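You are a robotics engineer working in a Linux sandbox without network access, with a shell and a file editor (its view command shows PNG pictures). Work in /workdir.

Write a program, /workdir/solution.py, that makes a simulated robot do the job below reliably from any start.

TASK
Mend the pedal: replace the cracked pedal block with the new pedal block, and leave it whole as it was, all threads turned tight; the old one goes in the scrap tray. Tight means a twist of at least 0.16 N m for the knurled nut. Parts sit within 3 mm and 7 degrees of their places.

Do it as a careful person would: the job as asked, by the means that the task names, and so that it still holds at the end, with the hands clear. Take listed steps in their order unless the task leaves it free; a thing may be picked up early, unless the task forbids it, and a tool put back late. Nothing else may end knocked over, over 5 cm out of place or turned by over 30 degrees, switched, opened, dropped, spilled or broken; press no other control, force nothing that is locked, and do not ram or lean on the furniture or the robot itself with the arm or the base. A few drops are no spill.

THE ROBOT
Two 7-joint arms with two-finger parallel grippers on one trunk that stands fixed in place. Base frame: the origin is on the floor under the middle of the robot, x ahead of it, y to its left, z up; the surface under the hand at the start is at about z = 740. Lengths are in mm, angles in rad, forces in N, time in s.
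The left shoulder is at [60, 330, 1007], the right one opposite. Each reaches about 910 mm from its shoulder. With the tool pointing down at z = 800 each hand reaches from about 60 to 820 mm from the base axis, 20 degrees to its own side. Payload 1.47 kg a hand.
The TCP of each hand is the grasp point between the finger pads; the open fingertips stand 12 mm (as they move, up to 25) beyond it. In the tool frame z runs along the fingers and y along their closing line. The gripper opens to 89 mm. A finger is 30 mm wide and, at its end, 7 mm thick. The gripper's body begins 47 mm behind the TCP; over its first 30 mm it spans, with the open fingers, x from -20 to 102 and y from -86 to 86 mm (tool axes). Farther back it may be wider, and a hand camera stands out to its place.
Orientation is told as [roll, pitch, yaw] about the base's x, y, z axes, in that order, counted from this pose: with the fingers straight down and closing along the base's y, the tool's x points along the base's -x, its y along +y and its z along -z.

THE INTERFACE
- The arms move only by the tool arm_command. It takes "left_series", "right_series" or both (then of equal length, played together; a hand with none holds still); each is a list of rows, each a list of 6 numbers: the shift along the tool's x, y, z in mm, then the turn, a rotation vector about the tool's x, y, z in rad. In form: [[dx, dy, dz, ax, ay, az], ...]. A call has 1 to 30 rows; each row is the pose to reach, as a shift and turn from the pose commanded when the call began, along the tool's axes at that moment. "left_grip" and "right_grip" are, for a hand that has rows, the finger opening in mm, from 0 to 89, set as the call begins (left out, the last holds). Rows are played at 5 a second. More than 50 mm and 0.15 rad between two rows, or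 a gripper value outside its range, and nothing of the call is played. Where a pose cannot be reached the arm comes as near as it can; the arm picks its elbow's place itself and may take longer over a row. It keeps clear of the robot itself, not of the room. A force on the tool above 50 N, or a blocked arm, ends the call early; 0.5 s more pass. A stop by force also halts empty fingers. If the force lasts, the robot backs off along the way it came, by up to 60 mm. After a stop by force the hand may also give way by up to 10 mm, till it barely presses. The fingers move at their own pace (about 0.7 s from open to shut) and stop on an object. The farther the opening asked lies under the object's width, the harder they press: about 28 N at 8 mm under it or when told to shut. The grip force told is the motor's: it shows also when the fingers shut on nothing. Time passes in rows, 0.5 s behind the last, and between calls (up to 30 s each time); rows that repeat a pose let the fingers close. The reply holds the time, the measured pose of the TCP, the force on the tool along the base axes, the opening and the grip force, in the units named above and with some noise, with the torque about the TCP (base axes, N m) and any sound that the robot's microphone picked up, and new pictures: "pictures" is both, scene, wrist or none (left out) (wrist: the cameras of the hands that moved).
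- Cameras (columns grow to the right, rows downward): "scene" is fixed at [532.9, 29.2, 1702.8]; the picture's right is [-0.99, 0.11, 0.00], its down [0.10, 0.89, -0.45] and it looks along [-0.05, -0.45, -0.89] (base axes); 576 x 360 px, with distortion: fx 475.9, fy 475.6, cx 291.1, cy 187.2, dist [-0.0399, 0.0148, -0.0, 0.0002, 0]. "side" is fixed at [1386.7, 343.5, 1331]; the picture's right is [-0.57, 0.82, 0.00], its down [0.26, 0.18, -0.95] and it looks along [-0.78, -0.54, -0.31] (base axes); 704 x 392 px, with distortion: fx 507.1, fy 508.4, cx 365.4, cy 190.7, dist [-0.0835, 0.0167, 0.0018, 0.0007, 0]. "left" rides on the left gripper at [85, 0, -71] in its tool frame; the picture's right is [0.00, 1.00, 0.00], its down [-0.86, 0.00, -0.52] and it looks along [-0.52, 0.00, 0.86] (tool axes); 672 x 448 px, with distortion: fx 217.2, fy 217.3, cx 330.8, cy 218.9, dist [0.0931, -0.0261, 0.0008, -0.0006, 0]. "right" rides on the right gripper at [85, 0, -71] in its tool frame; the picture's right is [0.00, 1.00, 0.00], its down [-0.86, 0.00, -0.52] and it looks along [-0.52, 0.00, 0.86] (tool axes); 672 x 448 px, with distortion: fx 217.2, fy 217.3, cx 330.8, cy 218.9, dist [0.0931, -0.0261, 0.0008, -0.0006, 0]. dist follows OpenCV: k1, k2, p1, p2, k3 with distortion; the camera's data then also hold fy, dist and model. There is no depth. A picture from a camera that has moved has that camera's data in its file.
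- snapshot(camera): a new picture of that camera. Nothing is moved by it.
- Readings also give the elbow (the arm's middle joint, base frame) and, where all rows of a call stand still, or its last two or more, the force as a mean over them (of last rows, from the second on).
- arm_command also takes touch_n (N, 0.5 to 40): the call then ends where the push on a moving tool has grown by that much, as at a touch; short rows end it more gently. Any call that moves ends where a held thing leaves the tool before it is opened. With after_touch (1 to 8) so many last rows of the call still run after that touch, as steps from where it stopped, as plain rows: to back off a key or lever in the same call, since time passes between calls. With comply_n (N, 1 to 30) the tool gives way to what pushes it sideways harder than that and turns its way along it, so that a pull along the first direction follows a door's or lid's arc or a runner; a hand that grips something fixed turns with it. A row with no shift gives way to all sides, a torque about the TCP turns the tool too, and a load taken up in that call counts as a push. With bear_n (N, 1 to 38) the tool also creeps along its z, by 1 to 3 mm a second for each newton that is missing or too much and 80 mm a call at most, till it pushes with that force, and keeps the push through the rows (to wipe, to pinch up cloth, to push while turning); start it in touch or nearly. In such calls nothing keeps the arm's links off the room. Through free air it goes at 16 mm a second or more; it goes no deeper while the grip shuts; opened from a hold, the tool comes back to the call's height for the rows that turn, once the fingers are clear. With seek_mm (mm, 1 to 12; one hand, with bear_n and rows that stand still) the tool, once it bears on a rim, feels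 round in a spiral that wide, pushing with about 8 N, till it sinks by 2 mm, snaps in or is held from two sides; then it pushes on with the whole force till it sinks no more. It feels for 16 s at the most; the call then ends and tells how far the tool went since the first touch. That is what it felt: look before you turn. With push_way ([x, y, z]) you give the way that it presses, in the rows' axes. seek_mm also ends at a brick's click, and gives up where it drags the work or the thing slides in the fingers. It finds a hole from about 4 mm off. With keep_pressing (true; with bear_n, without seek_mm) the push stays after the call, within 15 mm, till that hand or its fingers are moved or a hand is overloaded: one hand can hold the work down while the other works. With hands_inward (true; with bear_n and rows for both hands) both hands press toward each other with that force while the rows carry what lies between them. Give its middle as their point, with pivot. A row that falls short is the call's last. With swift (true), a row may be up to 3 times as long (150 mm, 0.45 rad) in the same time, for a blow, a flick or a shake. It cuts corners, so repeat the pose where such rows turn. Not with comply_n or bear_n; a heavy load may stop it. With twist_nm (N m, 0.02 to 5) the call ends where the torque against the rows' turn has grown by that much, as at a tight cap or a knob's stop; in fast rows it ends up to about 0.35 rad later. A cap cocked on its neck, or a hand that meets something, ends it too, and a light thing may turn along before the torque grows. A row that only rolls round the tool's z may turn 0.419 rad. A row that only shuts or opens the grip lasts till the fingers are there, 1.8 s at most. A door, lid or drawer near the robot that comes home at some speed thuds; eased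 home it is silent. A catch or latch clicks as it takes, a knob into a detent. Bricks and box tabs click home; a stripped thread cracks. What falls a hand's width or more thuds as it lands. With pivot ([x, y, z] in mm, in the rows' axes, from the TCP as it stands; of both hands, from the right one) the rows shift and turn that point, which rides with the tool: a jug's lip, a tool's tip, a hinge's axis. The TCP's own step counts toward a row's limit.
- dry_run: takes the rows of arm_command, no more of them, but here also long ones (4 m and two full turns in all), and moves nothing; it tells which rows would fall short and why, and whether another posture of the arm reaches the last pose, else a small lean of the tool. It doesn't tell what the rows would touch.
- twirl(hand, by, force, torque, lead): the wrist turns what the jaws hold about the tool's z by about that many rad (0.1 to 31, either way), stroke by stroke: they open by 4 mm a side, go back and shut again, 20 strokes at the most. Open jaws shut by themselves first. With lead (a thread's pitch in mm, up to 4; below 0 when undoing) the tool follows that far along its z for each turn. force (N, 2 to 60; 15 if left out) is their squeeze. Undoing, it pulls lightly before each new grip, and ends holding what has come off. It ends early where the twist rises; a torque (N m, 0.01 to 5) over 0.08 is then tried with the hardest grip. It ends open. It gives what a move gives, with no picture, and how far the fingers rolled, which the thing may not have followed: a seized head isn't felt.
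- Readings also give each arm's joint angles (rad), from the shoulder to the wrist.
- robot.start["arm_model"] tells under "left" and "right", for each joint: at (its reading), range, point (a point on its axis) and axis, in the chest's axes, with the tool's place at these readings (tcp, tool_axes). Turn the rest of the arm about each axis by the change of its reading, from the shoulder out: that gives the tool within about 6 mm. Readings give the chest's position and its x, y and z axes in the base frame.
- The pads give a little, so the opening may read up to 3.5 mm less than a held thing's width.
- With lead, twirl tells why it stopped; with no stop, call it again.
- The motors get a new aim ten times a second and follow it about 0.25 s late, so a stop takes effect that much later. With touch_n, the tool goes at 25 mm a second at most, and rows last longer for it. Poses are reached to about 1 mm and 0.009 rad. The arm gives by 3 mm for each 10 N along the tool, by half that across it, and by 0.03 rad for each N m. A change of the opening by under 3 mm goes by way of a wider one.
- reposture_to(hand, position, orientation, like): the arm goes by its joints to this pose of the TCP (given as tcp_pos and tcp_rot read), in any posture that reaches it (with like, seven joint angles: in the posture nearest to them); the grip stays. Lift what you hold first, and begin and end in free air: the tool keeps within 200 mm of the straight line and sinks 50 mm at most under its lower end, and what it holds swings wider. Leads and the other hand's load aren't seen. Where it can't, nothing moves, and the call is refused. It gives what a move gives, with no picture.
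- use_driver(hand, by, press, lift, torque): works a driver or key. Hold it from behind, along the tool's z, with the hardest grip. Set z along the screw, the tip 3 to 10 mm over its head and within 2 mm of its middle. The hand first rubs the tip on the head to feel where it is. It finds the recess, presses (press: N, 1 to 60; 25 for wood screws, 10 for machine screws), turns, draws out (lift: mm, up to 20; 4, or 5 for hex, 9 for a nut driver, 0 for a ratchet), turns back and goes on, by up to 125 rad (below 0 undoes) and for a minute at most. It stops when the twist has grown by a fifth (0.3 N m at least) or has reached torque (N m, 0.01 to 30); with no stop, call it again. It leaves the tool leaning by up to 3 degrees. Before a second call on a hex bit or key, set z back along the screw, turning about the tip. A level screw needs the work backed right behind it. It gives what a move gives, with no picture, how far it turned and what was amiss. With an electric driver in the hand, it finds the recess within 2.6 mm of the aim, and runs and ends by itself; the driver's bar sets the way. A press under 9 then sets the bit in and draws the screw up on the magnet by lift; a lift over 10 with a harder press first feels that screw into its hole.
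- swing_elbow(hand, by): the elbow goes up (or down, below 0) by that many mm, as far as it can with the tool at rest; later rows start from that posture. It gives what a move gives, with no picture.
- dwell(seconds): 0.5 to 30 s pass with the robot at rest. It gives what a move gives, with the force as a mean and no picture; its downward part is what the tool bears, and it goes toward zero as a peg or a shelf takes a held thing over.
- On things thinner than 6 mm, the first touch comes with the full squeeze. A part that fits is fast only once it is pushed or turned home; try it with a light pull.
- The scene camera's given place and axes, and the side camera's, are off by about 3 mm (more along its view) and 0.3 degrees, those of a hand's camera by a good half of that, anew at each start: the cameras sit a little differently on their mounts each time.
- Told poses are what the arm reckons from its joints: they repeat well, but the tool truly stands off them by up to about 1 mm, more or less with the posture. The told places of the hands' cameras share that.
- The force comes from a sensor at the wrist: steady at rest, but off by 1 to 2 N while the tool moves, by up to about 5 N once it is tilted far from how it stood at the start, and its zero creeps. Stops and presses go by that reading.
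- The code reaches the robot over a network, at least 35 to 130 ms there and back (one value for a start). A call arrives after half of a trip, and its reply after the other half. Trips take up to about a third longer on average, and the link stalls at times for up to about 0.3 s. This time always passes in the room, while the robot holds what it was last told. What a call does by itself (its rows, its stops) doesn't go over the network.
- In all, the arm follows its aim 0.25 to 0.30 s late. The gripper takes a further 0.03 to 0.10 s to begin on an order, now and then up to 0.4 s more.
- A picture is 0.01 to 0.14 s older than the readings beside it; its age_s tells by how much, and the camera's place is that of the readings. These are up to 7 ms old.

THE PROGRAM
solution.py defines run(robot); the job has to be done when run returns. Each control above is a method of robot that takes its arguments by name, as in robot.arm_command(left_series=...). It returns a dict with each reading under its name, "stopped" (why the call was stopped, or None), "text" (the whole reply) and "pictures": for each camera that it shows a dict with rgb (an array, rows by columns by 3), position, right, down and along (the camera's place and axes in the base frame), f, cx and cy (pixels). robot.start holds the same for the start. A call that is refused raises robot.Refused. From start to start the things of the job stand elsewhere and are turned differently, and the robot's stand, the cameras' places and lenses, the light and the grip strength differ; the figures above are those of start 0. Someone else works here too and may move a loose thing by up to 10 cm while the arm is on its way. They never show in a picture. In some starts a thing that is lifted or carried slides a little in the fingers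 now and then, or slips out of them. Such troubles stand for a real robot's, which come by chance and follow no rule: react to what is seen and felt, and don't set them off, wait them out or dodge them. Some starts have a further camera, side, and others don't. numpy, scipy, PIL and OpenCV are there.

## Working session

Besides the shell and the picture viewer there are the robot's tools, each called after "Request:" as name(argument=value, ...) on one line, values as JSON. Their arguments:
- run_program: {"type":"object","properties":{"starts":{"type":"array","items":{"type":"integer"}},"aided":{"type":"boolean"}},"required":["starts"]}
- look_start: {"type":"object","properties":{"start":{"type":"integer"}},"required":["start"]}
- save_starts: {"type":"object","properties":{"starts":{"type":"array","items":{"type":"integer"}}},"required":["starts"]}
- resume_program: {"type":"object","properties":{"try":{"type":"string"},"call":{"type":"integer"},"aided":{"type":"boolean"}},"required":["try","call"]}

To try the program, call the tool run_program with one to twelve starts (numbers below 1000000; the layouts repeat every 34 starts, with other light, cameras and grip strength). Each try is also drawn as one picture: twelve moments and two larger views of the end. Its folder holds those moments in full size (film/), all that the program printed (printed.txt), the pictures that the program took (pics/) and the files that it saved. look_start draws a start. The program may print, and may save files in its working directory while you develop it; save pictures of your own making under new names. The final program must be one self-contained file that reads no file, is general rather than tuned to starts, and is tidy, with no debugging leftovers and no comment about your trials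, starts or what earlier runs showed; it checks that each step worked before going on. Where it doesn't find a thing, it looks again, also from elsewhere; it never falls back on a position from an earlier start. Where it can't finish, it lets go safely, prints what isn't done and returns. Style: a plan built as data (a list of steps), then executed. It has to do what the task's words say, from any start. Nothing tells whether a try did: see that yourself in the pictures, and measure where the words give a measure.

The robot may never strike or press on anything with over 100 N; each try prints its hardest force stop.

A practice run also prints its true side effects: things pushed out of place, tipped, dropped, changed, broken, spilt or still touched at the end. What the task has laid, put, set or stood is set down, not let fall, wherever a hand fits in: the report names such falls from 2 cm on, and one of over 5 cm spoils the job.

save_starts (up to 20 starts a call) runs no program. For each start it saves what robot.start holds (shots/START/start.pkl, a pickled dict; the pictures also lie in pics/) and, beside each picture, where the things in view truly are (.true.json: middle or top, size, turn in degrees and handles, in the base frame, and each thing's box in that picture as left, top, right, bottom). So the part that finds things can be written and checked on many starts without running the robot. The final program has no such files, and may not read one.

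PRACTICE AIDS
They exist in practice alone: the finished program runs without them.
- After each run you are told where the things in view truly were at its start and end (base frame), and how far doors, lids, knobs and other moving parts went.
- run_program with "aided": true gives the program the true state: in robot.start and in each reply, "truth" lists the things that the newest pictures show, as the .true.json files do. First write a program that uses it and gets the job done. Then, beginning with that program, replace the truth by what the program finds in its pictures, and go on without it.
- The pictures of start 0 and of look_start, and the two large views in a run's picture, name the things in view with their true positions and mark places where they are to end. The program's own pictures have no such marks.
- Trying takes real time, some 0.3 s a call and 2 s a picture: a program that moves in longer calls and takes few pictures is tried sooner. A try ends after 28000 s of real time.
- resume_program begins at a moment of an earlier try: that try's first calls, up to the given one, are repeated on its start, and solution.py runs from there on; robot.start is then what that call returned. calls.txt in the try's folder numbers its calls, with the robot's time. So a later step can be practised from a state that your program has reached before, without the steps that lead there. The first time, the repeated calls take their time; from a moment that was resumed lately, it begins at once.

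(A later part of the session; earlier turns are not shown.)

```bash
cd /workdir && cat src/p4_job.py
```

```text
# ---------------------------------------------------------------- the job

class Job:
    """What is known of the bench, and the skills that the plan's steps are made of."""

    def __init__(self, robot):
        self.robot = robot
        self.arms = [Arm(robot, side) for side in ("left", "right")]
        self.centre = self.angle = self.table = self.tray = None
        self.views, self.guesses = [], 0
        self.parts = {part.name: part for part in (
            Part("first nut", NUT, brassy, 0.85), Part("second nut", NUT, brassy, 0.85),
            Part("end plate", PLATE, steely, 0.95), Part("cracked block", BLOCK, dingy, 0.55),
            Part("new block", BLOCK, creamy, 0.85))}

    # ---- what stands where

    @property
    def load(self):
        return next((part for part in self.parts.values() if part.place == "hand"), None)

    def level(self, point, height):
        """The point at a height over the table."""
        return at_height(point, self.centre[2] + height)

    def seat(self, name):
        """Where a part's underside belongs on the pedal."""
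        side, height = {"first nut": (1, NUT_SEAT), "second nut": (-1, NUT_SEAT), "end plate": (0, PLATE_SEAT),
                        "cracked block": (-1, BLOCK_SEAT), "new block": (-1, BLOCK_SEAT)}[name]
        return self.level(self.centre + side * ROD_OFFSET * heading(self.angle), height)

    def floors(self):
        """The pedal's base and the tray's bottom as boxes: middle, turn, half sizes and the height of the top."""
        base = [(self.centre, self.angle, (66, 46), self.centre[2] + 12)]
        return base + ([(*self.tray, TRAY_HALF, self.centre[2] + TRAY_FLOOR)] if self.tray else [])

    def pedal_boxes(self, on_top):
        """Boxes round the pedal and its clamp or, for work on its top, only round what rises above the blocks."""
        covered = self.parts["end plate"].place == "pedal"
        boxes = [(self.centre, (30, 34), 52), (self.centre, (50, 15), NUT_TOP if covered else STUD_TOP)]
        if on_top:
            boxes = [(self.centre, (9, 9), CAP_TOP)] * covered
            boxes += [(self.seat(nut.name), *(((11, 11), NUT_TOP) if nut.place == "pedal" else ((4, 4), STUD_TOP)))
                      for nut in self.parts.values() if nut.kind is NUT]
        return [(middle, self.angle, half, self.centre[2] + top) for middle, half, top in boxes]

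    def things(self, but=None):
        """Boxes round the pedal and the parts that stand about."""
        standing = [(part.foot, part.turn, part.kind.half, part.top[2]) for part in self.parts.values()
                    if part.place in ("table", "tray") and part is not but]
        return self.pedal_boxes(but and self.is_over_blocks(but.middle)) + standing

    def obstacles(self, but=None):
        boxes = self.floors() + self.things(but)
        if self.tray:
            middle, turn = self.tray
            for across, (reach, run) in enumerate((TRAY_HALF, TRAY_HALF[::-1])):
                normal = turn + across * np.pi / 2
                boxes += [(middle + side * reach * heading(normal), normal, (7, run + 7), self.centre[2] + TRAY_RIM)
                          for side in (-1, 1)]
        return boxes

    def is_over_blocks(self, point):
        return point[2] > self.centre[2] + PLATE_SEAT

    def floor_under(self, point):
        if self.is_over_blocks(point):
            return self.centre[2] + PLATE_SEAT
        tops = [box[3] for box in self.floors() if prism_gap(at_height(point, 0)[None], *box)[0] < 0]
        return max(tops, default=self.centre[2])

    def room(self, points):
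        """The radius of free table round the places under these points."""
        gaps = [prism_gap(points, centre, turn, half, np.inf) for centre, turn, half, _ in self.obstacles()]
        return np.minimum.reduce([self.table.bare(points), *gaps])

    def clearance(self, points, but=None, floor=0.0):
        """How far points that lie over the table, or over a higher floor, keep from all that rises above it."""
        if points[:, 2].min() < max(self.centre[2], floor) + 1:
            return 0.0
        gaps = [prism_gap(points, *box).min() for box in self.obstacles(but) if box[3] > floor]
        return min([*gaps, self.table.leaflet_gap(points).min()])

    def look(self):
        """Takes a picture and notes the places of the loose things that it shows; returns those parts."""
        view = self.arm.look()
        self.note_tray(view)
        return view, self.note_parts(view)

    def note_tray(self, view):
        middle, turn, share = see_tray(view, self.centre, 330)
        moved = self.tray is None or apart(middle, self.tray[0]) > 25
        if share > 0.8 or (moved and share > 0.4):
            self.tray = middle, turn

    def has_footing(self, point):
        """Whether a part could stand on the table there; the pedal and the leaflet's drawings look much like parts."""
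        foot = self.level(point, 0)[None]
        return min(self.table.leaflet_gap(foot)[0], prism_gap(foot, *self.floors()[0])[0]) > 3

    def note_parts(self, view):
        seen = []
        for kind in (NUT, PLATE, BLOCK):
            parts = [part for part in self.parts.values() if part.kind is kind and part.place in ("table", "unseen")
                     and part.name != "cracked block"]
            if not parts:
                continue
            height = kind.holes[0][2]
            found = [find for find in kind.see(view, self.level(view.origin, height), 300) if self.has_footing(find[0])]
            pairs = sorted((apart(point, part.foot) + 150 * (part.place == "unseen") * max(1.5 - score, 0), k, n)
                           for k, (point, _, score) in enumerate(found) for n, part in enumerate(parts))
            taken = set()
            for _, k, n in pairs:
                part, (point, turn, score) = parts[n], found[k]
                distance = apart(point, part.foot)
                expected = part.place == "table" and distance < 5
                if k in taken or part in seen or score < kind.sure * (0.55 if expected else 1):
                    continue
                if part.place == "unseen" or distance < 130:
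                    turn = part.turn + wrap(turn - part.turn, 2 * np.pi / kind.turns) * (kind is not NUT)
                    part.put("table", self.level(point, 0), turned(UP, turn))
                    taken.add(k)
                    seen.append(part)
        return seen

    # ---- moving about

    def go(self, position, rotation, **options):
        if not self.arm.move(position, rotation, **options):
            self.check_load()
            raise Setback(f"the arm was stopped: {self.arm.stopped}")

    def travel_height(self):
        load, hang = self.load, FINGER_TIP
        if load:
            postures = self.arm.rotation, FINGERS_DOWN, load.setting_axes
            hang = max(hang, *(-(load.points @ axes[2]).min() for axes in postures))
        return self.centre[2] + NUT_TOP + 18 + hang

    def rise(self):
        arm, height = self.arm, self.travel_height()
        if arm.position[2] < height - 8:
            self.go(at_height(arm.aim, height), arm.aim_rotation, step=20)

    def travel(self, point, rotation, grip=None, height=0.0):
        """Rises, and goes to hover over a point; on the way the fingers point down."""
        arm = self.arm
        self.rise()
        goal = at_height(point, max(self.travel_height(), self.centre[2] + height))
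        swept = hand_points(arm.width)
        while goal[2] < self.centre[2] + 260 and min(
                self.table.leaflet_gap(at_height(place, goal[2]) + swept @ pointing_down(yaw).T).min()
                for place in (goal, arm.position) for yaw in np.arange(8) * np.pi / 4) < 10:
            goal[2] += 20
        if goal[2] > arm.position[2] + 15 and apart(goal, arm.position) > 5:
            self.go(at_height(arm.aim, goal[2]), arm.aim_rotation)
        if is_leaned(arm.rotation):
            self.go(arm.aim, pointing_down(yaw_of(arm.rotation)))
        if not arm.sweep(goal, pointing_down(yaw_of(rotation)) if is_leaned(rotation) else rotation, grip):
            self.check_load()
            raise Setback(f"the arm was stopped: {arm.stopped}")
        if is_leaned(rotation):
            self.go(goal, rotation)
        self.check_load()
        if not arm.is_at(*arm.within_reach(goal, rotation), 15):
            self.table.rule_out(point)
            raise Setback("the hand doesn't get to its place")

    def lower(self, position, rotation, guarded=25.0):
        """Goes down to a pose, the last stretch feeling its way."""
        self.go(at_height(position, min(self.arm.aim[2], position[2] + guarded)), rotation, step=11)
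        if guarded:
            self.go(position, rotation, step=5, touch_n=6)

    def feel_down(self, position, rotation, step=1.5, force=3.0):
        """Goes on down toward a pose; tells whether something was met."""
        met = not self.arm.move(position, rotation, step=step, touch_n=force)
        self.check_load()
        return met

    def handiest(self, point, yaw, turns, toward=0.0):
        """Of the yaws that are alike to a part, the one that brings the wrist nearest to an angle."""
        return min(yaw + np.arange(turns) * 2 * np.pi / turns,
                   key=lambda choice: abs(wrap(choice - self.arm.easy_yaw(point)) - toward))

    def lookouts(self, middle, spread):
        """A place and three more round it to look from, all in reach and before the leaflet."""
        shoulder, bearing, places = self.arm.shoulder, self.arm.bearing, []
        for point in (middle, *(middle + spread * heading(bearing(middle) + turn) for turn in (1.7, -1.7, np.pi))):
            point = self.level(shoulder + np.clip(apart(point, shoulder), 280, 660) * heading(bearing(point)), 0)
            places.append(point - max(30 - self.table.leaflet_gap(point[None])[0], 0) * self.table.to_leaflet)
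        return places

    def new_guess(self):
        """A place to begin a search from: the pedal's at first, then ever other ones round it."""
        self.guesses += 1
        return self.centre + 100 * (self.guesses > 1) * heading(2.4 * self.guesses)

    def hover_to_see(self, point, height=220.0):
        yaw = self.arm.easy_yaw(point)
        self.travel(point + 40 * heading(yaw), pointing_down(yaw), height=height)
        return self.look()

    # ---- holding things

    def has_hold(self, width):
        return -3.0 < self.arm.width - width < 2.0

    def check_load(self):
        part, arm = self.load, self.arm
        if part and not self.has_hold(part.width):
            seat = self.seat(part.name)
            if apart(arm.position, seat) < 6 and part.release is None:
                part.put("pedal", seat, turned(UP, self.angle))
            else:
                part.put("lost", self.level(arm.position, 0), STANDING)
            raise Setback(f"the {part.name} has left the fingers")

    def shut_on(self, part, width, leeway=0.0):
        """Shuts the fingers; they must stop at the width, or within a share of it."""
        self.arm.grip(0)
        if not self.has_hold(width) and abs(self.arm.width - width) > leeway * width:
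            self.arm.grip(min(max(width, self.arm.width) + 14, 89))
            part.put("lost", self.level(part.middle, 0), STANDING)
            raise Setback(f"the fingers missed the {part.name}")

    def take_hold(self, part):
        """Grips a standing part and notes how it sits between the fingers, which have centred it."""
        arm = self.arm
        self.shut_on(part, part.kind.width)
        if part.place == "table":
            view, kind = arm.look(), part.kind
            found = [find_bore(view, part.foot + part.axes @ hole, kind.hole_radius, 5) for hole in kind.holes]
            if min(contrast for _, contrast in found) > 0.25:
                holes_seen = np.array([point for point, _ in found])
                part.foot = at_height(holes_seen.mean(0), part.foot[2])
                if len(found) == 2:
                    part.axes = turned(UP, np.arctan2(*(holes_seen[1] - holes_seen[0])[1::-1]))
        if part.kind is BLOCK:
            yaw = yaw_of(arm.rotation)
            part.axes = turned(UP, yaw + np.round((part.turn - yaw) / (np.pi / 2)) * np.pi / 2)
        part.hold((part.foot - arm.position) @ arm.rotation * [1, 0, 1], arm.rotation.T @ part.axes, part.kind.width)

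    def pose_for(self, part, place, yaw):
        """The tool's pose, at a yaw, that has the held part resting on a place."""
        rotation = turned(UP, yaw - yaw_of(part.setting_axes)) @ part.setting_axes
        lowest = min((part.points @ rotation[2]).min(), (hand_points(part.width + 14) @ rotation[2]).min() - 2)
        return place - at_height(rotation @ part.middle, lowest), rotation

    def yaw_to_fit(self, part):
        """The tool's yaw that has the held part in line with the pedal."""
        return self.handiest(self.seat(part.name), self.angle + yaw_of(part.axes.T) * (part.kind is PLATE), 2)

    def let_go(self, part, place, spare=13):
        arm = self.arm
        part.put(place, arm.position + arm.rotation @ part.foot, arm.rotation @ part.axes)
        if place == "table":
            part.put("table" if part.release is None else "lost", self.level(part.foot, 0), turned(UP, part.turn))
        arm.grip(part.width + spare)
        self.go(arm.aim + (part.kind.depth + 8) * UP, arm.aim_rotation, step=10)

    def grip_pose(self, part, yaw, lean=0.0, depth=None):
        rotation = pointing_down(yaw, lean)
        depth = (depth or part.kind.depth) - 10 * abs(np.sin(lean))
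        return part.top - depth * UP - FINGER_TIP * rotation[:, 2], rotation

    def best_grip(self, part):
        """The grip in reach that best keeps clear of the other things; leaned or shallow only where needed."""
        kind, choices = part.kind, []
        hand = hand_points(kind.width + 14)
        depths = (kind.depth, 20, 12) if kind is BLOCK else (kind.depth,)
        for yaw in part.turn + np.pi / 2 * (kind is PLATE) + np.arange(kind.turns) * 2 * np.pi / kind.turns:
            twist = wrap(yaw - self.arm.easy_yaw(part.foot))
            for lean, depth in product((0, -0.15, 0.15, -0.3, 0.3, -0.45, 0.45), depths):
                position, rotation = self.grip_pose(part, yaw, lean, depth)
                if abs(twist) < 2.5 and self.arm.slack(position, rotation) > 6:
                    gap = self.clearance(position + hand @ rotation.T, part)
                    awkward = 45 + 60 * abs(lean) + kind.depth - depth if lean or depth < kind.depth else 0
                    if gap > 3:
                        choices.append((400 / min(gap, 40) + 5 * twist ** 2 + awkward, yaw, lean, depth))
        if not choices:
            part.place = "fallen"
            raise Setback(f"the {part.name} stands where the hand can't take it as usual")
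        return min(choices)[1:]

    def search(self, part):
        """Looks for a standing part where it was last, then from places all round."""
< truncated lines 291-670 >
...ightings) < 2:
            raise Setback("the nuts don't show from two sides")
        floor = self.touch_cap() - CAP_TOP
        if abs(floor - self.centre[2]) > 6:
            raise Setback("the pedal's cap isn't felt where it should be")
        middle, self.angle, arm.mount_error, misfit = fit_pedal(sightings, self.centre, self.angle, floor + NUT_TOP)
        self.centre = at_height(middle, floor)
        if misfit > 2.5:
            raise Setback("the views of the pedal disagree")
        for view in self.views:
            view.correct(arm.mount_error)

    def find_cracked_block(self):
        """Turns the pedal's direction so that it points away from the darker block."""
        along = heading(self.angle)
        across = np.cross(UP, along)
        view = max(self.views[1:], key=lambda choice: abs((choice.origin - self.centre) @ across))
        face = self.level(self.centre + 12 * np.sign((view.origin - self.centre) @ across) * across, 85)
        patch = grid(face, 7, 1, np.column_stack([along, 3 * UP]))
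        ahead, behind = (np.median(view.sample(patch + side * ROD_OFFSET * along)[..., LIGHT]) for side in (1, -1))
        if abs(ahead - behind) < 0.15:
            raise Setback("neither block looks cracked")
        self.angle += np.pi * (ahead < behind)
        for name in ("first nut", "second nut", "end plate", "cracked block"):
            self.parts[name].put("pedal", self.seat(name), turned(UP, self.angle))
            self.parts[name].turned_in = THREAD

    def survey_table(self):
        """Maps the bare table, and finds the new block and the tray."""
        self.table = TableMap(self.views, self.centre)
        block = self.parts["new block"]
        block.put("unseen", self.new_guess(), STANDING)
        for view in self.views[::-1]:
            self.note_tray(view)
            self.note_parts(view)
        if block.place == "unseen":
            self.search(block)
        for lookout in self.lookouts(self.centre, 140)[1:]:
            if not self.tray:
                self.hover_to_see(lookout, 280)
        if not self.tray:
            raise Setback("the scrap tray is nowhere to be seen")

    # ---- steps: the nuts

    def over_nut(self, nut, tips):
        """The tool's position over a nut's stud with the fingertips at a height."""
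        return self.level(self.seat(nut.name), tips + FINGER_TIP)

    def reach_round_nut(self, nut, offset):
        """Brings the open fingers down round a seated nut, across the pedal but for offset, clear of the cap."""
        rotation = pointing_down(self.handiest(self.seat(nut.name), self.angle, 2) + offset)
        position = self.over_nut(nut, NUT_TOP - 11.5)
        self.travel(position, rotation, 31)
        self.lower_round(nut, position, rotation, 20)

    def stroke(self, nut, sense, grip, rewind=True, **options):
        """Rolls the open fingers back, just above the cap, then turns the nut through the wrist's range."""
        arm = self.arm
        if rewind:
            position, _ = arm.within_reach(self.over_nut(nut, CAP_TOP + 2 - 0.4 * sense), pointing_down(0))
            centred = arm.row_to(position, arm.aim_rotation)
            if not arm.roll(-sense * WRIST_RANGE - arm.twist, before=[STILL, centred], grip=30):
                raise Setback(f"the fingers caught: {arm.stopped}")
        twist = arm.twist
        arm.roll(sense * WRIST_RANGE - twist, 0.41 if rewind else 0.3, 1.0, [STILL], grip=grip, **options)
        if arm.width < NUT.width - 3:
            self.check_load()
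            raise Setback(f"the {nut.name} isn't between the fingers")
        nut.turned_in -= arm.twist - twist
        return abs(arm.twist - twist)

    def comes_away(self, lift):
        """Pulls lightly at the held nut; tells whether it follows."""
        arm = self.arm
        return arm.move(arm.aim + lift * UP, arm.aim_rotation, step=1.5, touch_n=3.5) and self.has_hold(NUT.width)

    def unscrew(self, nut):
        """Ends with the nut in the hand, above its stud."""
        arm = self.arm
        self.reach_round_nut(nut, -0.6)
        self.shut_on(nut, NUT.width)
        arm.roll(1.2, step=0.2)
        while nut.turned_in > -THREAD:
            self.stroke(nut, 1, 12)
            hold = arm.position
            if nut.turned_in < 8 and self.comes_away(9):
                nut.turned_in = 0.0
                return nut.hold([0, 0, hold[2] - self.centre[2] - STUD_TOP + 1.5], FINGERS_DOWN, NUT.width)
        raise Setback(f"the {nut.name} doesn't come off")

    def take_off_nut(self, name):
        nut = self.parts[name]
        if nut.place == "pedal":
            self.unscrew(nut)
        self.put_by(nut)

    def start_thread(self, nut):
        """Sets the held nut on its stud and turns it till a light pull doesn't lift it."""
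        arm, seat = self.arm, self.seat(nut.name)
        yaw = arm.easy_yaw(seat) + 2.0
        self.bring_over_seat(nut, yaw)
        if not self.feel_down(*self.pose_for(nut, self.level(seat, NUT_SEAT + 1), yaw), 1.2):
            raise Setback(f"the {nut.name} doesn't meet its stud")
        arm.move(arm.aim - UP, arm.aim_rotation, hold=1)
        self.stroke(nut, -1, None, rewind=False, twist_nm=0.12)
        if self.comes_away(5):
            nut.turned_in = 0.0
            raise Setback(f"the {nut.name}'s thread hasn't caught")
        self.check_load()
        nut.put("pedal", seat, STANDING)

    def put_on_nut(self, name):
        nut, arm = self.parts[name], self.arm
        if nut.place == "pedal" and nut.turned_in < 3:
            self.unscrew(nut)
        if nut.place == "pedal":
            self.reach_round_nut(nut, 0.0)
            self.shut_on(nut, NUT.width)
        else:
            self.fetch(nut)
            self.start_thread(nut)
        stops = 0
        for _ in range(18):
            angle = self.stroke(nut, -1, 18, twist_nm=0.07)
            stops = stops + 1 if arm.stopped else 0
            if stops > 1 and angle < 1.3:
                break
        arm.grip(31)
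        if not 0.6 * THREAD < nut.turned_in < 2 * THREAD:
            nut.turned_in = 0.0
            raise Setback(f"the {name} doesn't come down on the plate")

    def tighten(self, name):
        """Turns the nut till the twist is reached twice; fingers that slip before that are asked for less and less."""
        nut, stops = self.parts[name], 0
        for torque in TIGHTENING:
            self.reach_round_nut(nut, 0.65)
            self.arm.twirl(1.3, torque)
            stops += "rose to the torque" in str(self.arm.stopped)
            self.arm.grip(32)
            if stops == 2:
                break
        if not stops:
            raise Setback(f"the {name} doesn't get tight")

    # ---- steps: the plate and the blocks

    def lift_off(self, part):
        """Grips a part that sits on the pedal's rods, and draws it off them."""
        yaw = self.handiest(part.foot, self.angle + np.pi / 2 * (part.kind is PLATE), 2)
        position, rotation = self.grip_pose(part, yaw)
        self.travel(position, rotation, part.kind.width + 11)
        self.lower_round(part, position, rotation, part.kind.depth + 14)
        self.take_hold(part)
        self.draw_off(part, position, rotation)

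    def draw_off(self, part, position, rotation):
        """Lifts the held part gently off the rods, straight up from the tool's pose at its seat, or puts it back."""
        arm, seat = self.arm, self.seat(part.name)
        above = position + (self.level(seat, STUD_TOP + 6) - seat)
        if not arm.move(above, rotation, step=4, touch_n=10) or not self.has_hold(part.width):
            self.feel_down(position, rotation, 4.0, 6.0)
            part.put("pedal", seat, turned(UP, self.angle))
            arm.grip(part.width + 11)
            raise Setback(f"the {part.name} doesn't come off the rods")

    def take_off_plate(self, name):
        plate = self.parts[name]
        if plate.place == "pedal":
            self.lift_off(plate)
        self.put_by(plate)

    def take_off_block(self, name):
        if self.parts[name].place == "pedal":
            self.lift_off(self.parts[name])

    def scrap(self, name):
        block = self.parts[name]
        self.take_off_block(name)
        if block.place != "hand":
            self.find_fallen(block)
            self.take_fallen(block, BLOCK.rests[:1] if block.axes[2, 2] > 0.9 else BLOCK.rests[1:])
        self.set_down(block, *self.bring_over_tray(block), "tray")
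        self.rise()
        view, _ = self.look()
        if apart(self.tray[0], block.middle) > 40 or blueness(view.sample(circle(block.middle, 6))).mean() > 0.5:
            block.place = "lost"
            raise Setback(f"the {name} isn't seen in the tray")

    def bring_over_tray(self, part):
        """Follows the tray till the held part is close over its middle; gives that place and the tool's yaw."""
        arm, hand = self.arm, hand_points(38)

        def cost(twist):
            position, rotation = self.pose_for(part, middle, arm.easy_yaw(middle) + twist)
            gap = self.clearance(position + hand @ rotation.T, floor=middle[2])
            return 600 / np.clip(gap, 0.1, 40) + 3 * twist ** 2

        for leeway in (12, 12, 18, 25):
            middle = self.level(self.tray[0], TRAY_FLOOR)
            yaw = arm.easy_yaw(middle) + min(np.arange(-2.0, 2.1, 0.25), key=cost)
            position, rotation = self.pose_for(part, middle, yaw)
            self.travel(position, rotation)
            self.look()
            if apart(self.tray[0], middle) < leeway:
                self.lower(position + 55 * UP, rotation, 0)
                self.look()
            if apart(self.tray[0], middle) < leeway:
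                return middle, yaw
        raise Setback("the scrap tray doesn't keep its place")

    def slide_on(self, part):
        """Threads the held part onto the rods and lowers it to its seat, feeling round wherever it catches.

        A part that has slid in the fingers meets its seat early: a low stop counts if feeling round leads no deeper.
        """
        arm, seat = self.arm, self.seat(part.name)
        yaw = self.yaw_to_fit(part)
        position, rotation = self.pose_for(part, seat, yaw)
        self.bring_over_seat(part, yaw)
        line, rods, caught = position, self.centre[2] + STUD_TOP - seat[2], np.inf
        for goal, step, force in [(rods - 7, 1.5, 3.0), (10, 3.5, 5.0), (10, 3.5, 7.0)] + [(-7, 1.5, 5.0)] * 3:
            target = at_height(line, position[2] + goal)
            if arm.position[2] > target[2] + 2 and self.feel_down(target, rotation, step, force):
                to_go = arm.position[2] - position[2]
                if to_go > rods + 8:
                    part.foot = part.foot + [0, 0, to_go - rods]
                    raise Setback(f"the {part.name} has slid in the fingers")
                if to_go < 4 or caught - 2 < to_go < part.kind.depth - 3:
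                    self.let_go(part, "pedal", 11)
                    return part.put("pedal", seat, turned(UP, self.angle))
                arm.command([STILL] * 2, bear_n=6, seek_mm=5)
                line, caught = arm.aim, to_go
                self.check_load()
        self.go(at_height(position, arm.aim[2]), rotation, step=2)
        self.draw_off(part, position, rotation)
        raise Setback(f"the {part.name} doesn't go down on the rods")

    def put_on(self, name):
        part = self.parts[name]
        if part.place == "pedal":
            self.lift_off(part)
        else:
            self.fetch(part)
        self.slide_on(part)
        if part.kind is PLATE and abs(self.touch_cap() - self.centre[2] - CAP_TOP) > 2.5:
            raise Setback("the end plate doesn't lie on the blocks")

    # ---- steps: finishing

    def check_pedal(self):
        for yaw in (self.angle + np.pi / 2, self.angle):
            self.travel(self.centre, pointing_down(self.handiest(self.centre, yaw, 2)), 60, 210)
            bores = see_pedal(self.arm.look(), self.level(self.centre, NUT_TOP), 60)
            if bores is not None and apart(bores.mean(0), self.centre) < 2:
                return
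        raise Setback("the nuts don't sit as they did")

    def withdraw(self):
        """Lifts the hand high over the pedal and back toward the shoulder."""
        point = self.centre - 40 * heading(self.arm.bearing(self.centre))
        self.travel(point, pointing_down(self.arm.easy_yaw(point)), height=320)

    def leave_safely(self):
        """Puts down what the hand holds, and lifts the hand clear."""
        if self.load:
            self.set_aside(self.load)
        elif self.table:
            self.arm.grip(max(self.arm.width, 31))
        if self.table:
            self.rise()


# ---------------------------------------------------------------- the plan

@dataclass(frozen=True)
class Step:
    """A step of the plan; the later ones can't be done without a vital one."""
    what: str
    skill: object
    arguments: tuple = ()
    vital: bool = True


PLAN = [
    Step("find the pedal", Job.find_pedal),
    Step("measure the pedal", Job.measure_pedal),
    Step("tell which block is cracked", Job.find_cracked_block),
    Step("find the new block, the tray and room on the table", Job.survey_table),
    Step("take off the first nut", Job.take_off_nut, ("first nut",)),
    Step("take off the second nut", Job.take_off_nut, ("second nut",)),
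    Step("take off the end plate", Job.take_off_plate, ("end plate",)),
    Step("take off the cracked block", Job.take_off_block, ("cracked block",)),
    Step("put the cracked block in the scrap tray", Job.scrap, ("cracked block",), vital=False),
    Step("put on the new block", Job.put_on, ("new block",)),
    Step("put on the end plate", Job.put_on, ("end plate",)),
    Step("screw on the second nut", Job.put_on_nut, ("second nut",)),
    Step("screw on the first nut", Job.put_on_nut, ("first nut",)),
    Step("tighten the first nut", Job.tighten, ("first nut",), vital=False),
    Step("tighten the second nut", Job.tighten, ("second nut",), vital=False),
    Step("check the pedal", Job.check_pedal, vital=False),
    Step("lift the hand clear", Job.withdraw),
]
LET_GO = Step("let go safely", Job.leave_safely)
ATTEMPTS = 10


def attempt(job, step):
    """Runs a step until it has worked; tells whether it has."""
    for _ in range(ATTEMPTS):
        try:
            step.skill(job, *step.arguments)
            return True
        except (Setback, job.robot.Refused) as trouble:
            print(f"{step.what}: {trouble}")
    return False


def run(robot):
    job, undone = Job(robot), []
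    for number, step in enumerate(PLAN):
        if not attempt(job, step):
            attempt(job, LET_GO)
            undone += PLAN[number:] if step.vital else [step]
            if step.vital:
                break
    if undone:
        print("Not done:", "; ".join(step.what for step in undone))
    else:
        print("The pedal is mended, and the cracked block is in the scrap tray.")
```

```bash
cd /workdir && sed -n 288,672p src/p4_job.py
```

```text
    def search(self, part):
        """Looks for a standing part where it was last, then from places all round."""
        for point in self.lookouts(part.foot, 110):
            if part in self.hover_to_see(point)[1]:
                return
            part.place = "unseen"
        part.place = "lost"
        raise Setback(f"the {part.name} isn't seen standing anywhere")

    def pick_up(self, part):
        """Takes a part from the table; tells whether it is held straight and deep.

        A part that doesn't show on the way down, but does at the same place from elsewhere, is taken at that place.
        """
        opening, confirmed = part.kind.width + 14, False
        for _ in range(4):
            yaw, lean, depth = self.best_grip(part)
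            planned = part.foot.copy()
            position, rotation = self.grip_pose(part, yaw, lean, depth)
            self.travel(position, rotation, opening)
            for hover in (None, depth + 25):
                if hover:
                    self.lower(position + hover * UP, rotation, 0)
                turn = part.turn
                if part not in self.look()[1] and not confirmed:
                    part.place = "unseen"
                    self.put_by(part)
                    confirmed = apart(part.foot, planned) < 5
                    break
                if apart(part.foot, planned) > 8 or abs(part.turn - turn) > 0.2:
                    break
                yaw += part.turn - turn
                position, rotation = self.grip_pose(part, yaw, lean, depth)
            else:
                self.lower(position, rotation, depth + 25)
                self.take_hold(part)
                self.go(position + 20 * UP, rotation, step=7)
                return not lean and depth == part.kind.depth
        raise Setback(f"the {part.name} doesn't keep its place")

    def free_spot(self, part):
        """A bare place near the pedal, and the tool's yaw, to put the held part down and take it again.

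        A part that will still lie goes crosswise to the arm, where the hand can lean either way to stand it up.
        A nut, which rolls when it falls, keeps back from the table's open edge.
        """
        arm, choices = self.arm, []
        spots = grid(self.centre, 240, 12).reshape(-1, 3)
        spots = spots[np.linalg.norm(spots - self.centre, axis=1) < 240 - part.kind.half[0]]
        room = self.room(spots)
        reach = np.array([arm.slack(at_height(spot, self.travel_height()), pointing_down(0)) for spot in spots])
        toward_edge = np.maximum((self.centre - spots) @ self.table.to_leaflet - 15, 0)
        costs = (0.15 * np.linalg.norm(spots - self.centre, axis=1) + 2 * np.maximum(part.kind.half[0] + 40 - room, 0)
                 + np.maximum(20 - reach, 0) + 0.8 * toward_edge * (part.kind is NUT))
        hand, grip_height = hand_points(part.width + 14), part.kind.height - part.kind.depth + FINGER_TIP
        will_stand = (part.setting_axes @ part.axes)[2, 2] > 0.3
        for k in sorted(np.flatnonzero(room > part.kind.half[1] + 14), key=costs.take):
            for twist in np.arange(-1.5, 1.6, 0.5) if will_stand else (-1.5, 1.5):
                yaw = arm.easy_yaw(spots[k]) + twist
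                position, rotation = self.pose_for(part, spots[k], yaw)
                margin = self.room(position + part.points @ rotation.T).min()
                if margin > 10 and arm.slack(position, rotation) > 6:
                    setting = position + hand @ rotation.T
                    taking = spots[k] + grip_height * UP + hand @ pointing_down(yaw).T
                    gap = min(self.clearance(setting), self.clearance(taking))
                    over_unknown = np.sum((self.table.bare(setting) == 0) & (setting[:, 2] < spots[k][2] + 50))
                    if gap > 8:
                        choices.append((costs[k] + 600 / min(gap, 40) + 300 / min(margin, 30) + 3 * twist ** 2
                                        + 1.5 * over_unknown, k, yaw))
            if len(choices) > 120:
                break
        if not choices:
            raise Setback(f"there is no room for the {part.name}")
        _, k, yaw = min(choices)
        return spots[k], yaw

    def set_down(self, part, spot, yaw, place):
        position, rotation = self.pose_for(part, spot, yaw)
        self.lower(position + (part.kind.depth + 6) * UP, rotation, 0)
        if not self.feel_down(position - 14 * UP, rotation, 2.5):
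            self.table.rule_out(spot)
            raise Setback(f"nothing is felt under the {part.name}")
        self.let_go(part, place)

    def set_aside(self, part):
        spot, yaw = self.free_spot(part)
        self.travel(*self.pose_for(part, spot, yaw))
        self.look()
        if self.room(spot[None])[0] < part.kind.half[1] + 8:
            raise Setback(f"the place for the {part.name} is no longer free")
        self.set_down(part, spot, yaw, "table")

    def put_by(self, part):
        """Ends with the part standing on the table, wherever and however it is now."""
        for _ in range(5):
            if part.place == "hand":
                self.set_aside(part)
            if part.place == "unseen":
                self.search(part)
            if part.place == "lost":
                self.find_fallen(part)
            if part.place == "table":
                return
            self.take_fallen(part, part.kind.rests)
        raise Setback(f"the {part.name} doesn't stay standing")

    def fetch(self, part):
        """Ends with the part straight in the hand, after taking a new grip at a free place if need be."""
        for _ in range(3):
            self.put_by(part)
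            if self.pick_up(part):
                return
        raise Setback(f"the {part.name} can't be gripped straight")

    # ---- parts that have fallen

    def look_round(self, point, lowest):
        """Views of a point from three sides, from as little above a height as the things round it allow."""
        views, hand = [], hand_points(60)
        for twist in (-1.9, 0.0, 1.9):
            rotation = pointing_down(self.arm.easy_yaw(point) + twist)
            self.travel(point, rotation, 60, lowest)
            for height in np.arange(lowest, self.arm.position[2] - self.centre[2] - 15, 15):
                if self.clearance(self.level(point, height) + hand @ rotation.T) > 15:
                    self.lower(self.level(point, height), rotation)
                    break
            views.append(self.arm.look())
        return views

    def silhouettes(self, views, part):
        known = [self.level(middle, 0) + cuboid(*half, top - self.centre[2]) @ turned(UP, turn).T
                 for middle, turn, half, top in self.things(part)]
        return Silhouettes(views, part, known)

    def could_hold(self, points, last):
        """Whether a fallen part could lie there, in reach: where the table was bare, at the pedal or in the tray."""
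        near = [prism_gap(points, *box) < 45 for box in self.floors() + [(last, 0.0, (20, 20), last[2])]]
        reach = np.linalg.norm((points - self.arm.shoulder)[:, :2], axis=1)
        open_to_hand = (reach > 180) & (reach < 800) & (self.table.leaflet_gap(points) > 5)
        bare = [self.table.bare(points - back * self.table.to_leaflet) > 0 for back in (0, 16)]
        return np.any(bare + near, axis=0) & open_to_hand

    def fit_on_pedal(self, part):
        """The pose in which a part may lie on top of the pedal, where the plate can't turn over: score, foot, axes."""
        nuts = [nut for nut in self.parts.values() if nut.kind is NUT and nut.place == "pedal"]
        views = self.look_round(self.centre, NUT_TOP + 35 + part.kind.half[0])
        close = Silhouettes(views, part, [nut.points for nut in nuts])
        lies = [STANDING] if part.kind is PLATE else part.kind.lies
        fits = [close.fit(self.centre + along * heading(self.angle), lambda _: self.centre[2] + PLATE_SEAT, lies)
                for along in (-30, -15, 15, 30)]
        return max(((score * all(apart(foot, nut.foot) > 15 for nut in nuts), foot, axes) for score, foot, axes in fits),
                   key=lambda fit: fit[0])

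    def find_fallen(self, part):
        """Looks for a lost part on top of the pedal and round it. The bare seat looks much like one that is taken."""
        seat, seated = self.seat(part.name), False
        if part.kind is not BLOCK and apart(part.foot, self.centre) < 105:
            score, foot, axes = self.fit_on_pedal(part)
            if score > part.sure - 0.1 and apart(foot, self.centre) < 50:
                seated = np.linalg.norm(foot - seat) < 4 or (part.kind is NUT and apart(foot, seat) < 4)
                if not seated:
                    return part.put("fallen", foot, axes)
        if self.find_below(part):
            return None
        if seated:
            part.put("pedal", seat, turned(UP, self.angle))
            raise Setback(f"the {part.name} is back on the pedal")
        part.put("unseen", self.new_guess(), STANDING)
        raise Setback(f"the {part.name} is nowhere to be seen")

    def find_below(self, part):
        """Looks for a part that may lie in any way: first from high up, then closely at the likeliest places."""
        last, tried = self.level(part.foot, 0), []
        for lookout in self.lookouts(last, 180):
            far = self.silhouettes(self.look_round(lookout, 220), part)
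            spots = [last, *far.spots(lookout, lambda points: self.could_hold(points, last))]
            fits = [far.fit(spot, self.floor_under) for spot in spots]
            for score, foot, axes in sorted(fits, key=lambda fit: -fit[0]):
                guess = replace(part, foot=foot, axes=axes)
                untried = all(apart(guess.middle, place) > 25 for place in tried)
                if score > 0.75 * part.sure and untried and self.could_hold(guess.middle[None], last)[0]:
                    tried.append(guess.middle)
                    if self.confirm_fallen(part, guess):
                        return True
        return False

    def confirm_fallen(self, part, guess):
        """Looks closely and notes the part's pose, if it is there. Only a low view tells a nut's ends apart."""
        table = self.centre[2]
        views = self.look_round(guess.middle, guess.points[:, 2].max() - table + 48)
        score, foot, axes = self.silhouettes(views, part).fit(guess.middle, self.floor_under)
        if score > part.sure:
            part.put("fallen", foot, axes)
            certain = part.kind is not NUT or min(view.origin[2] for view in views) < table + 165
            if certain and axes[2, 2] > 0.99 and foot[2] < table + 3:
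                part.put("table", self.level(foot, 0), turned(UP, part.turn))
        return score > part.sure

    def grips_on(self, part):
        """The grips on a fallen part that keep clear of other things: cost, pose, opening, and the part as held."""
        floor = self.floor_under(part.middle)
        flattest = min(abs(part.axes[2] @ line) for _, line, _ in part.kind.holds)
        openings = ((16, 0.0), (9, 0.0), (16, -0.22), (16, 0.22))
        for pose, (own_point, own_line, width), side, (spare, skew) in product(
                part.alike_poses(), part.kind.holds, (-1, 1), openings):
            point, line = pose.foot + pose.axes @ own_point, pose.axes @ own_line
            yaw = np.arctan2(line[1], line[0]) + side * np.pi / 2 + skew
            twist = wrap(yaw - self.arm.easy_yaw(point))
            if abs(line[2]) > flattest + 0.1 or abs(twist) > 2.85:
                continue
            squared = turned(heading(yaw), side * np.arcsin(line[2])) @ turned(UP, skew) @ pose.axes
            for lean, shift in product(np.arange(-6, 7) * 0.09, (0, -9, 9)):
                rotation = pointing_down(yaw, lean)
                tips = point + shift * rotation[:, 0]
                depth = min(8.0, (tips[2] - floor - 2 - 15 * abs(np.sin(lean))) / np.cos(lean))
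                depth = min(depth, 4.0) if own_point[2] > 0.95 * part.kind.height else depth
                position = tips + (depth - FINGER_TIP) * rotation[:, 2]
                if depth < 4 or self.arm.slack(position, rotation) < 6:
                    continue
                gap = self.clearance(position + hand_points(width + spare) @ rotation.T, part, floor)
                if gap > 1.2:
                    held = replace(part)
                    held.hold((point - squared @ own_point - position) @ rotation, rotation.T @ squared, width)
                    awkward = 3 * twist ** 2 + 20 * abs(lean) + 5 * abs(shift) + 150 * abs(skew) + 500 / spare
                    insecure = 100 / depth + width + 0.3 * np.linalg.norm(point - part.middle)
                    yield 400 / min(gap, 30) + awkward + insecure, (position, rotation), width + spare, held

    def best_way_to_take(self, part, rests):
        """The grip on a fallen part that lets it be set down at the best of these tilts."""
        best = np.inf, None
        for cost, pose, opening, held in sorted(self.grips_on(part), key=lambda grip: grip[0]):
            if cost < best[0]:
                more, held.release = release_for(held, pose[1], rests)
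                if cost + more < best[0]:
                    best = cost + more, (pose, opening, held)
        return best

    def pulls_on(self, part):
        """The level shifts that bring a fallen part into more room without running into anything, with their gains."""
        floor = self.floor_under(part.middle)
        body = np.vstack([(part.points + corner) / 2 for corner in part.points[::len(part.points) // 8]] + [part.points])
        body[:, 2] = np.maximum(body[:, 2], floor + 2)

        def openness(shift):
            reach = self.arm.slack(self.level(part.middle + shift, NUT_TOP), FINGERS_DOWN)
            return min(self.room(body + shift).min(), 35) + min(reach, 15) - 0.15 * np.linalg.norm(shift)

        tightest, now = min(self.clearance(body, part, floor), 4) - 1.5, openness(np.zeros(3))
        for angle in np.arange(24) * np.pi / 12:
            for shift in np.outer(np.arange(10, 101, 10), heading(angle)):
                if self.clearance(body + shift, part, floor) < tightest or not self.could_hold(
                        part.middle[None] + shift, part.middle)[0]:
                    break
                yield openness(shift) - now, shift

    def best_way_to_drag(self, part):
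        """The pose in which the shut fingers press on a fallen part, and their shift from there; or None."""
        hand, floor, poses = hand_points(0), self.floor_under(part.middle), []
        tips = hand[hand[:, 2] == FINGER_TIP]
        for twist, lean, about in product(np.arange(-10, 11) * 0.26, np.arange(-6, 7) * 0.12, (0, np.pi / 2)):
            yaw = self.arm.easy_yaw(part.middle) + twist
            rotation = turned(heading(yaw + about), lean) @ pointing_down(yaw)
            edge = tips[tips @ rotation[2] < (tips @ rotation[2]).min() + 1].mean(0)
            poses.append((10 * abs(lean) + twist ** 2, part.middle + 7 * UP - rotation @ edge, rotation))

        def is_free(position, rotation):
            gap = self.clearance(position + hand @ rotation.T, part, floor)
            return gap > 3 and self.arm.slack(position, rotation) > 6

        poses = [pose for _, *pose in sorted(poses, key=lambda pose: pose[0]) if is_free(*pose)]
        for gain, shift in sorted(self.pulls_on(part), key=lambda pull: -pull[0]):
            for position, rotation in poses if gain > 3 else ():
                if all(is_free(position + share * shift, rotation) for share in (1, 0.75, 0.5, 0.25)):
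                    return position, rotation, shift
        return None

    def drag_clear(self, part):
        """Presses lightly on a part that the fingers can't get round, and draws it out into the open."""
        arm, way = self.arm, self.best_way_to_drag(part)
        if way is None or self.is_over_blocks(part.middle):
            raise Setback(f"the hand has no way to the {part.name}")
        position, rotation, shift = way
        above = position + (part.points[:, 2].max() - part.middle[2]) * UP
        self.travel(above, rotation, 0)
        self.lower(above, rotation, 0)
        if self.feel_down(position - 8 * UP, rotation, 2.0):
            self.go(arm.aim - 1.3 * UP, arm.aim_rotation)
            arm.move(arm.aim + shift, arm.aim_rotation, step=4, touch_n=8)
            part.put("lost", self.level(part.middle + shift, 0), STANDING)
        self.go(arm.aim + 20 * UP, arm.aim_rotation, step=7)

    def take_fallen(self, part, rests):
        _, way = self.best_way_to_take(part, rests)
        over = part.points[:, 2].max() - self.floor_under(part.middle) + 8
        part.place = "lost"
        if way is None:
            self.drag_clear(part)
            raise Setback(f"the {part.name} lay where the fingers couldn't get round it")
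        (position, rotation), opening, held = way
        self.travel(position, rotation, opening)
        self.lower(position + over * UP, rotation, 0)
        if self.feel_down(position, rotation, 2.5, 5.0) and self.arm.position[2] > position[2] + 3:
            raise Setback(f"the fingers don't get down round the {part.name}")
        self.shut_on(part, held.width, 0.45)
        part.hold(held.foot, held.axes, self.arm.width, held.release)
        self.go(position + 20 * UP, rotation, step=7)

    # ---- at the pedal

    def bring_over_seat(self, part, yaw):
        """Holds the part so high over the rods that it clears them even if it has slid in the fingers."""
        pose = self.pose_for(part, self.level(self.seat(part.name), STUD_TOP + part.kind.depth), yaw)
        self.travel(*pose)
        self.lower(*pose, 0)

    def lower_round(self, part, position, rotation, guarded):
        """Lowers the open fingers round a part on the pedal. A loose one that is in their way must be looked for."""
        self.lower(position + guarded * UP, rotation, 0)
        if self.feel_down(position, rotation, 5.0, 6.0):
            if part.kind is PLATE or (part.kind is NUT and part.turned_in < 3):
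                part.put("lost", self.level(part.foot, 0), STANDING)
            raise Setback(f"the fingers don't get down round the {part.name}")

    def touch_cap(self):
        """The height of the end plate's cap, as the fingertips feel it."""
        rotation = pointing_down(self.handiest(self.centre, self.angle, 2))
        cap = self.level(self.centre, CAP_TOP + FINGER_TIP)
        self.travel(cap, rotation, 10)
        self.lower(cap + 14 * UP, rotation, 0)
        self.feel_down(cap + 5 * UP, rotation, 4.0) or self.feel_down(cap - 8 * UP, rotation, 1.0)
        felt = self.arm.position[2] - FINGER_TIP if self.arm.stopped else -np.inf
        self.rise()
        return felt

    # ---- steps: finding things

    def use(self, arm):
        """Works with this arm from here on, with the other one out of its way."""
        for other in self.arms:
            if other is not arm:
                other.move(at_height(other.shoulder + [220, 0, 0], TABLE + 420), other.rotation)
                arm.reading = other.reading
        self.arm = arm

    def find_pedal(self):
        views = [View(picture, name in ("left", "right")) for name, picture in self.robot.start["pictures"].items()]
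        for lookout in ((450, 400), (450, -400), (550, 50), None):
            for centre, _, _ in pedal_candidates(views, np.array([450, 0, 0]), 750, 2.5):
                arm = min(self.arms, key=lambda choice: apart(choice.shoulder, centre))
                if 250 < apart(arm.shoulder, centre) < 760:
                    view = self.look_from_above(arm, centre)
                    bores = see_pedal(view, at_height(centre, TABLE + NUT_TOP), 110)
                    if bores is not None:
                        self.centre = at_height(bores.mean(0), TABLE)
                        self.angle = np.arctan2(*(bores[1] - bores[0])[1::-1])
                        self.views = [view]
                        self.table = TableMap(self.views, self.centre)
                        return
            if lookout:
                arm = min(self.arms, key=lambda choice: apart(choice.shoulder, lookout))
                views = [self.look_from_above(arm, lookout, 380),
                         View(self.robot.snapshot(camera="scene")["pictures"]["scene"])]
        raise Setback("the pedal is nowhere to be seen")

    def look_from_above(self, arm, point, height=300):
        self.use(arm)
        if not arm.sweep(at_height(point, TABLE + height), pointing_down(arm.easy_yaw(point))):
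            raise Setback(f"the arm was stopped: {arm.stopped}")
        return arm.look()

    def measure_pedal(self):
        """Sees the pedal from three sides, new ones each time, which shows how the camera sits; feels its height."""
        arm, sightings = self.arm, []
        first = self.angle + 0.15 * (len(self.views) - 1) - arm.easy_yaw(self.centre)
        for twist in sorted(sorted(wrap(first + np.arange(4) * np.pi / 2), key=abs)[:3]):
            self.travel(self.centre, pointing_down(arm.easy_yaw(self.centre) + twist), 60, NUT_TOP + 52)
            view = arm.look()
            self.views.append(view)
            bores = see_pedal(view, self.level(self.centre, NUT_TOP), 60)
            if bores is not None:
                sightings.append((view, bores[np.argsort(bores @ heading(self.angle))]))
        if len(sightings) < 2:
            raise Setback("the nuts don't show from two sides")
        floor = self.touch_cap() - CAP_TOP
```

```bash
cd /workdir && cat src/p0_head.py src/p2_arm.py
```

```text
"""Mend the pedal: swap the cracked block for the new one and screw the pedal together again.

Lengths are in mm and angles in rad. Positions are in the robot's base frame.
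"""
from dataclasses import dataclass, replace
from functools import lru_cache
from itertools import product

import cv2
import numpy as np
from scipy import ndimage
from scipy.optimize import least_squares
from scipy.spatial.transform import Rotation

UP = np.array([0.0, 0.0, 1.0])
TABLE = 740.0

# The pedal and its parts; heights count from the table.
ROD_OFFSET = 33.0
BLOCK_SEAT = 50.0
PLATE_SEAT = 122.0
NUT_SEAT = 125.0
STUD_TOP = 133.0
CAP_TOP = 137.0
NUT_TOP = 143.0
THREAD = 12 * np.pi
TIGHTENING = (0.22,) * 6 + (0.2, 0.2, 0.19, 0.18, 0.18, 0.175, 0.17, 0.17, 0.165, 0.165)
TRAY_HALF = np.array([55.0, 75.0])
TRAY_FLOOR = 4.0
TRAY_RIM = 30.0


def wrap(angle, period=2 * np.pi):
    return (angle + period / 2) % period - period / 2


def heading(angle):
    return np.array([np.cos(angle), np.sin(angle), 0.0])


def turned(axis, angle):
    return Rotation.from_rotvec(np.multiply(axis, angle)).as_matrix()


def turn_between(first, second):
    """The rotation vector, in the base frame, that takes one set of axes to another."""
    return Rotation.from_matrix(second @ first.T).as_rotvec()


def at_height(point, z):
    return np.array([point[0], point[1], z], float)


def apart(a, b):
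    return float(np.hypot(a[0] - b[0], a[1] - b[1]))


def prism_gap(points, centre, turn, half, top):
    """How far points lie outside a box that stands on the table."""
    local = np.abs((points - centre) @ turned(UP, turn))
    outside = np.column_stack([local[:, :2] - half, points[:, 2] - top])
    return np.linalg.norm(np.maximum(outside, 0), axis=1) + np.minimum(outside.max(1), 0)


# ---------------------------------------------------------------- the arm

FINGER_TIP = 25.0
FINGERS_DOWN = np.diag([-1.0, 1.0, -1.0])
WRIST_RANGE = 2.65
STILL = np.zeros(6)


class Setback(Exception):
    """A step didn't work out; it may be tried again."""


def pointing_down(yaw, lean=0.0):
    """The tool's axes with the fingers down, leaned about their closing line."""
    return turned(UP, yaw) @ turned([0, 1, 0], lean) @ FINGERS_DOWN


def yaw_of(rotation):
    return np.arctan2(-rotation[0, 1], rotation[1, 1])


def is_leaned(rotation):
    return rotation[2, 2] > -0.98


@lru_cache(maxsize=32)
def hand_points(opening):
    """Points on the outside of the hand, in the tool's axes."""
    gap = opening / 2
    finger = [(-15, 15, gap, gap + 8, 0, FINGER_TIP), (-15, 15, gap, gap + 13, -16, 0),
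              (-12, 12, gap, gap + 20, -35, -16), (-8, 8, gap, gap + 32, -47, -33), (-8, 8, gap, gap + 43, -92, -45)]
    body = [(-23, 23, -54, 54, -70, -47), (-36, 36, -55, 55, -150, -70), (-59, -36, -21, 21, -121, -79),
            (36, 107, -15, 15, -125, -61), (-50, 50, -50, 50, -290, -150)]
    mirrored = [(x0, x1, -y1, -y0, z0, z1) for x0, x1, y0, y1, z0, z1 in finger]
    points = []
    for box in np.reshape(finger + mirrored + body, (-1, 3, 2)):
        ticks = [np.linspace(low, high, int((high - low) / 14) + 2) for low, high in box]
        cells = np.stack(np.meshgrid(*ticks), -1).reshape(-1, 3)
        points.append(cells[((cells == box[:, 0]) | (cells == box[:, 1])).any(1)])
    return np.vstack(points)


class Arm:
    """One arm, moved by poses in the base frame."""

    def __init__(self, robot, side):
        self.robot, self.side, self.reading = robot, side, robot.start
        self.sense = 1 if side == "left" else -1
        shoulder = robot.start["arm_model"][side]["point"][0]
        self.shoulder = np.add(robot.start["chest position"], np.dot(shoulder, robot.start["chest axes"]))
        self.mount_error = np.zeros(6)
        self.take_aim(1.0)

    @property
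    def position(self):
        return np.array(self.reading[self.side + "_tcp_pos"], float)

    @property
    def rotation(self):
        return Rotation.from_euler("xyz", self.reading[self.side + "_tcp_rot"]).as_matrix() @ FINGERS_DOWN

    @property
    def width(self):
        return self.reading[self.side + "_gripper_width"]

    @property
    def twist(self):
        """The last joint's angle, counted anticlockwise from above."""
        return self.sense * self.reading[self.side + "_joint angles"][6]

    @property
    def stopped(self):
        return self.reading.get("stopped")

    def look(self):
        return View(self.robot.snapshot(camera=self.side)["pictures"][self.side], True, self.mount_error)

    def bearing(self, point):
        return np.arctan2(point[1] - self.shoulder[1], point[0] - self.shoulder[0])

    def easy_yaw(self, point):
        """The yaw that has the wrist near the middle of its range over a point."""
        return self.bearing(point) + np.pi

    def slack(self, position, rotation):
        """How far a pose lies inside the reach: the wrist's bend sits 247 behind the TCP and 76 beside the tool."""
        to_wrist = position - 247 * rotation[:, 2] - self.shoulder
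        along = to_wrist @ rotation[:, 2]
        return 649 - np.hypot(along, np.linalg.norm(to_wrist - along * rotation[:, 2]) - 76)

    def within_reach(self, position, rotation):
        """The pose, tipped outward about the fingers' ends by as little as the reach asks for."""
        pivot = position + 20 * rotation[:, 2]
        axis = np.cross(heading(self.bearing(position)), UP)
        for tip in np.arange(0.0, 0.7, 0.004):
            tipped = turned(axis, tip) @ rotation
            if self.slack(pivot - 20 * tipped[:, 2], tipped) >= 5:
                return pivot - 20 * tipped[:, 2], tipped
        raise Setback("a place is out of reach")

    def take_aim(self, share):
        """Moves the reckoning of the commanded pose toward the measured one; rows count from the commanded pose."""
        if share < 1:
            self.aim = self.aim + share * (self.position - self.aim)
            self.aim_rotation = turned(turn_between(self.aim_rotation, self.rotation), share) @ self.aim_rotation
        else:
            self.aim, self.aim_rotation = self.position, self.rotation
        self.doubt = max(share / (1 + share), 0.15)

    def command(self, rows, grip=None, **options):
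        """Plays rows; tells whether they ran to their end."""
        options[self.side + "_series"] = np.asarray(rows, float).tolist()
        if grip is not None:
            options[self.side + "_grip"] = float(grip)
        self.reading = self.robot.arm_command(**options)
        self.aim = self.aim + self.aim_rotation @ rows[-1][:3]
        self.aim_rotation = self.aim_rotation @ turned(rows[-1][3:], 1)
        if self.stopped or "bear_n" in options or not self.is_at(self.aim, self.aim_rotation):
            self.take_aim(1.0)
        elif np.linalg.norm(self.reading[self.side + "_force"]) < 1.5:
            self.take_aim(self.doubt)
        return not self.stopped

    def is_at(self, position, rotation, within=4.0):
        """Whether the TCP, and a point 100 mm from it, stand within so much of a pose."""
        turn = np.linalg.norm(turn_between(rotation, self.rotation))
        return max(np.linalg.norm(position - self.position), 100 * turn) < within

    def grip(self, opening):
        self.command([STILL], opening)

    def move(self, position, rotation, step=40.0, swing=None, hold=0, grip=None, **options):
        """Goes straight to a pose; swing is the way round the vertical, where the shorter one won't do."""
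        start, start_rotation = self.aim, self.aim_rotation
        position, rotation = self.within_reach(position, rotation)
        if swing is None:
            swing = wrap(yaw_of(rotation) - yaw_of(start_rotation))
        rest = turn_between(start_rotation, turned(UP, -swing) @ rotation)
        count = int(max(np.linalg.norm(position - start) / step, (abs(swing) + np.linalg.norm(rest)) / 0.13)) + 1
        shares = np.r_[np.arange(1, count + 1) / count, np.ones(hold)]
        for first in range(0, len(shares), 24):
            rows = [self.row_to(start + share * (position - start),
                                turned(UP, share * swing) @ turned(rest, share) @ start_rotation)
                    for share in shares[first:first + 24]]
            if not self.command(rows, grip, **options):
                return False
        return True

    def row_to(self, position, rotation):
        return (np.array([position - self.aim, turn_between(self.aim_rotation, rotation)]) @ self.aim_rotation).ravel()

    def roll(self, angle, step=0.41, lead=0.0, before=(), **options):
        """Rolls anticlockwise from above, rising by lead for each turn, after the rows given in before."""
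        rows = list(before)
        start = rows[-1] if rows else np.zeros(6)
        count = int(abs(angle) / step) + 1
        rows += [start - np.array([0, 0, lead / (2 * np.pi), 0, 0, 1]) * angle * (k + 1) / count for k in range(count)]
        return self.command(rows, **options)

    def sweep(self, position, rotation, grip=None):
        """Goes to a pose through free air, the way round that keeps the wrist inside its range."""
        sideways = wrap(self.bearing(position) - self.bearing(self.position))
        swing = min(wrap(yaw_of(rotation) - yaw_of(self.rotation)) + np.array([-2, 0, 2]) * np.pi,
                    key=lambda angle: abs(self.twist + angle - sideways))
        early = np.clip(self.twist + swing, -WRIST_RANGE, WRIST_RANGE) - self.twist
        if abs(early) > 0.5 and self.rotation[2, 2] < -0.97:
            yaw = yaw_of(self.rotation)
            if not self.roll(early, grip=grip):
                return False
            swing -= early + wrap(yaw_of(self.rotation) - yaw - early)
        return self.move(position, rotation, swing=swing, grip=grip)

    def twirl(self, angle, torque):
        self.reading = self.robot.twirl(hand=self.side, by=angle, force=30, torque=torque, lead=1.0)
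        self.take_aim(1.0)
```

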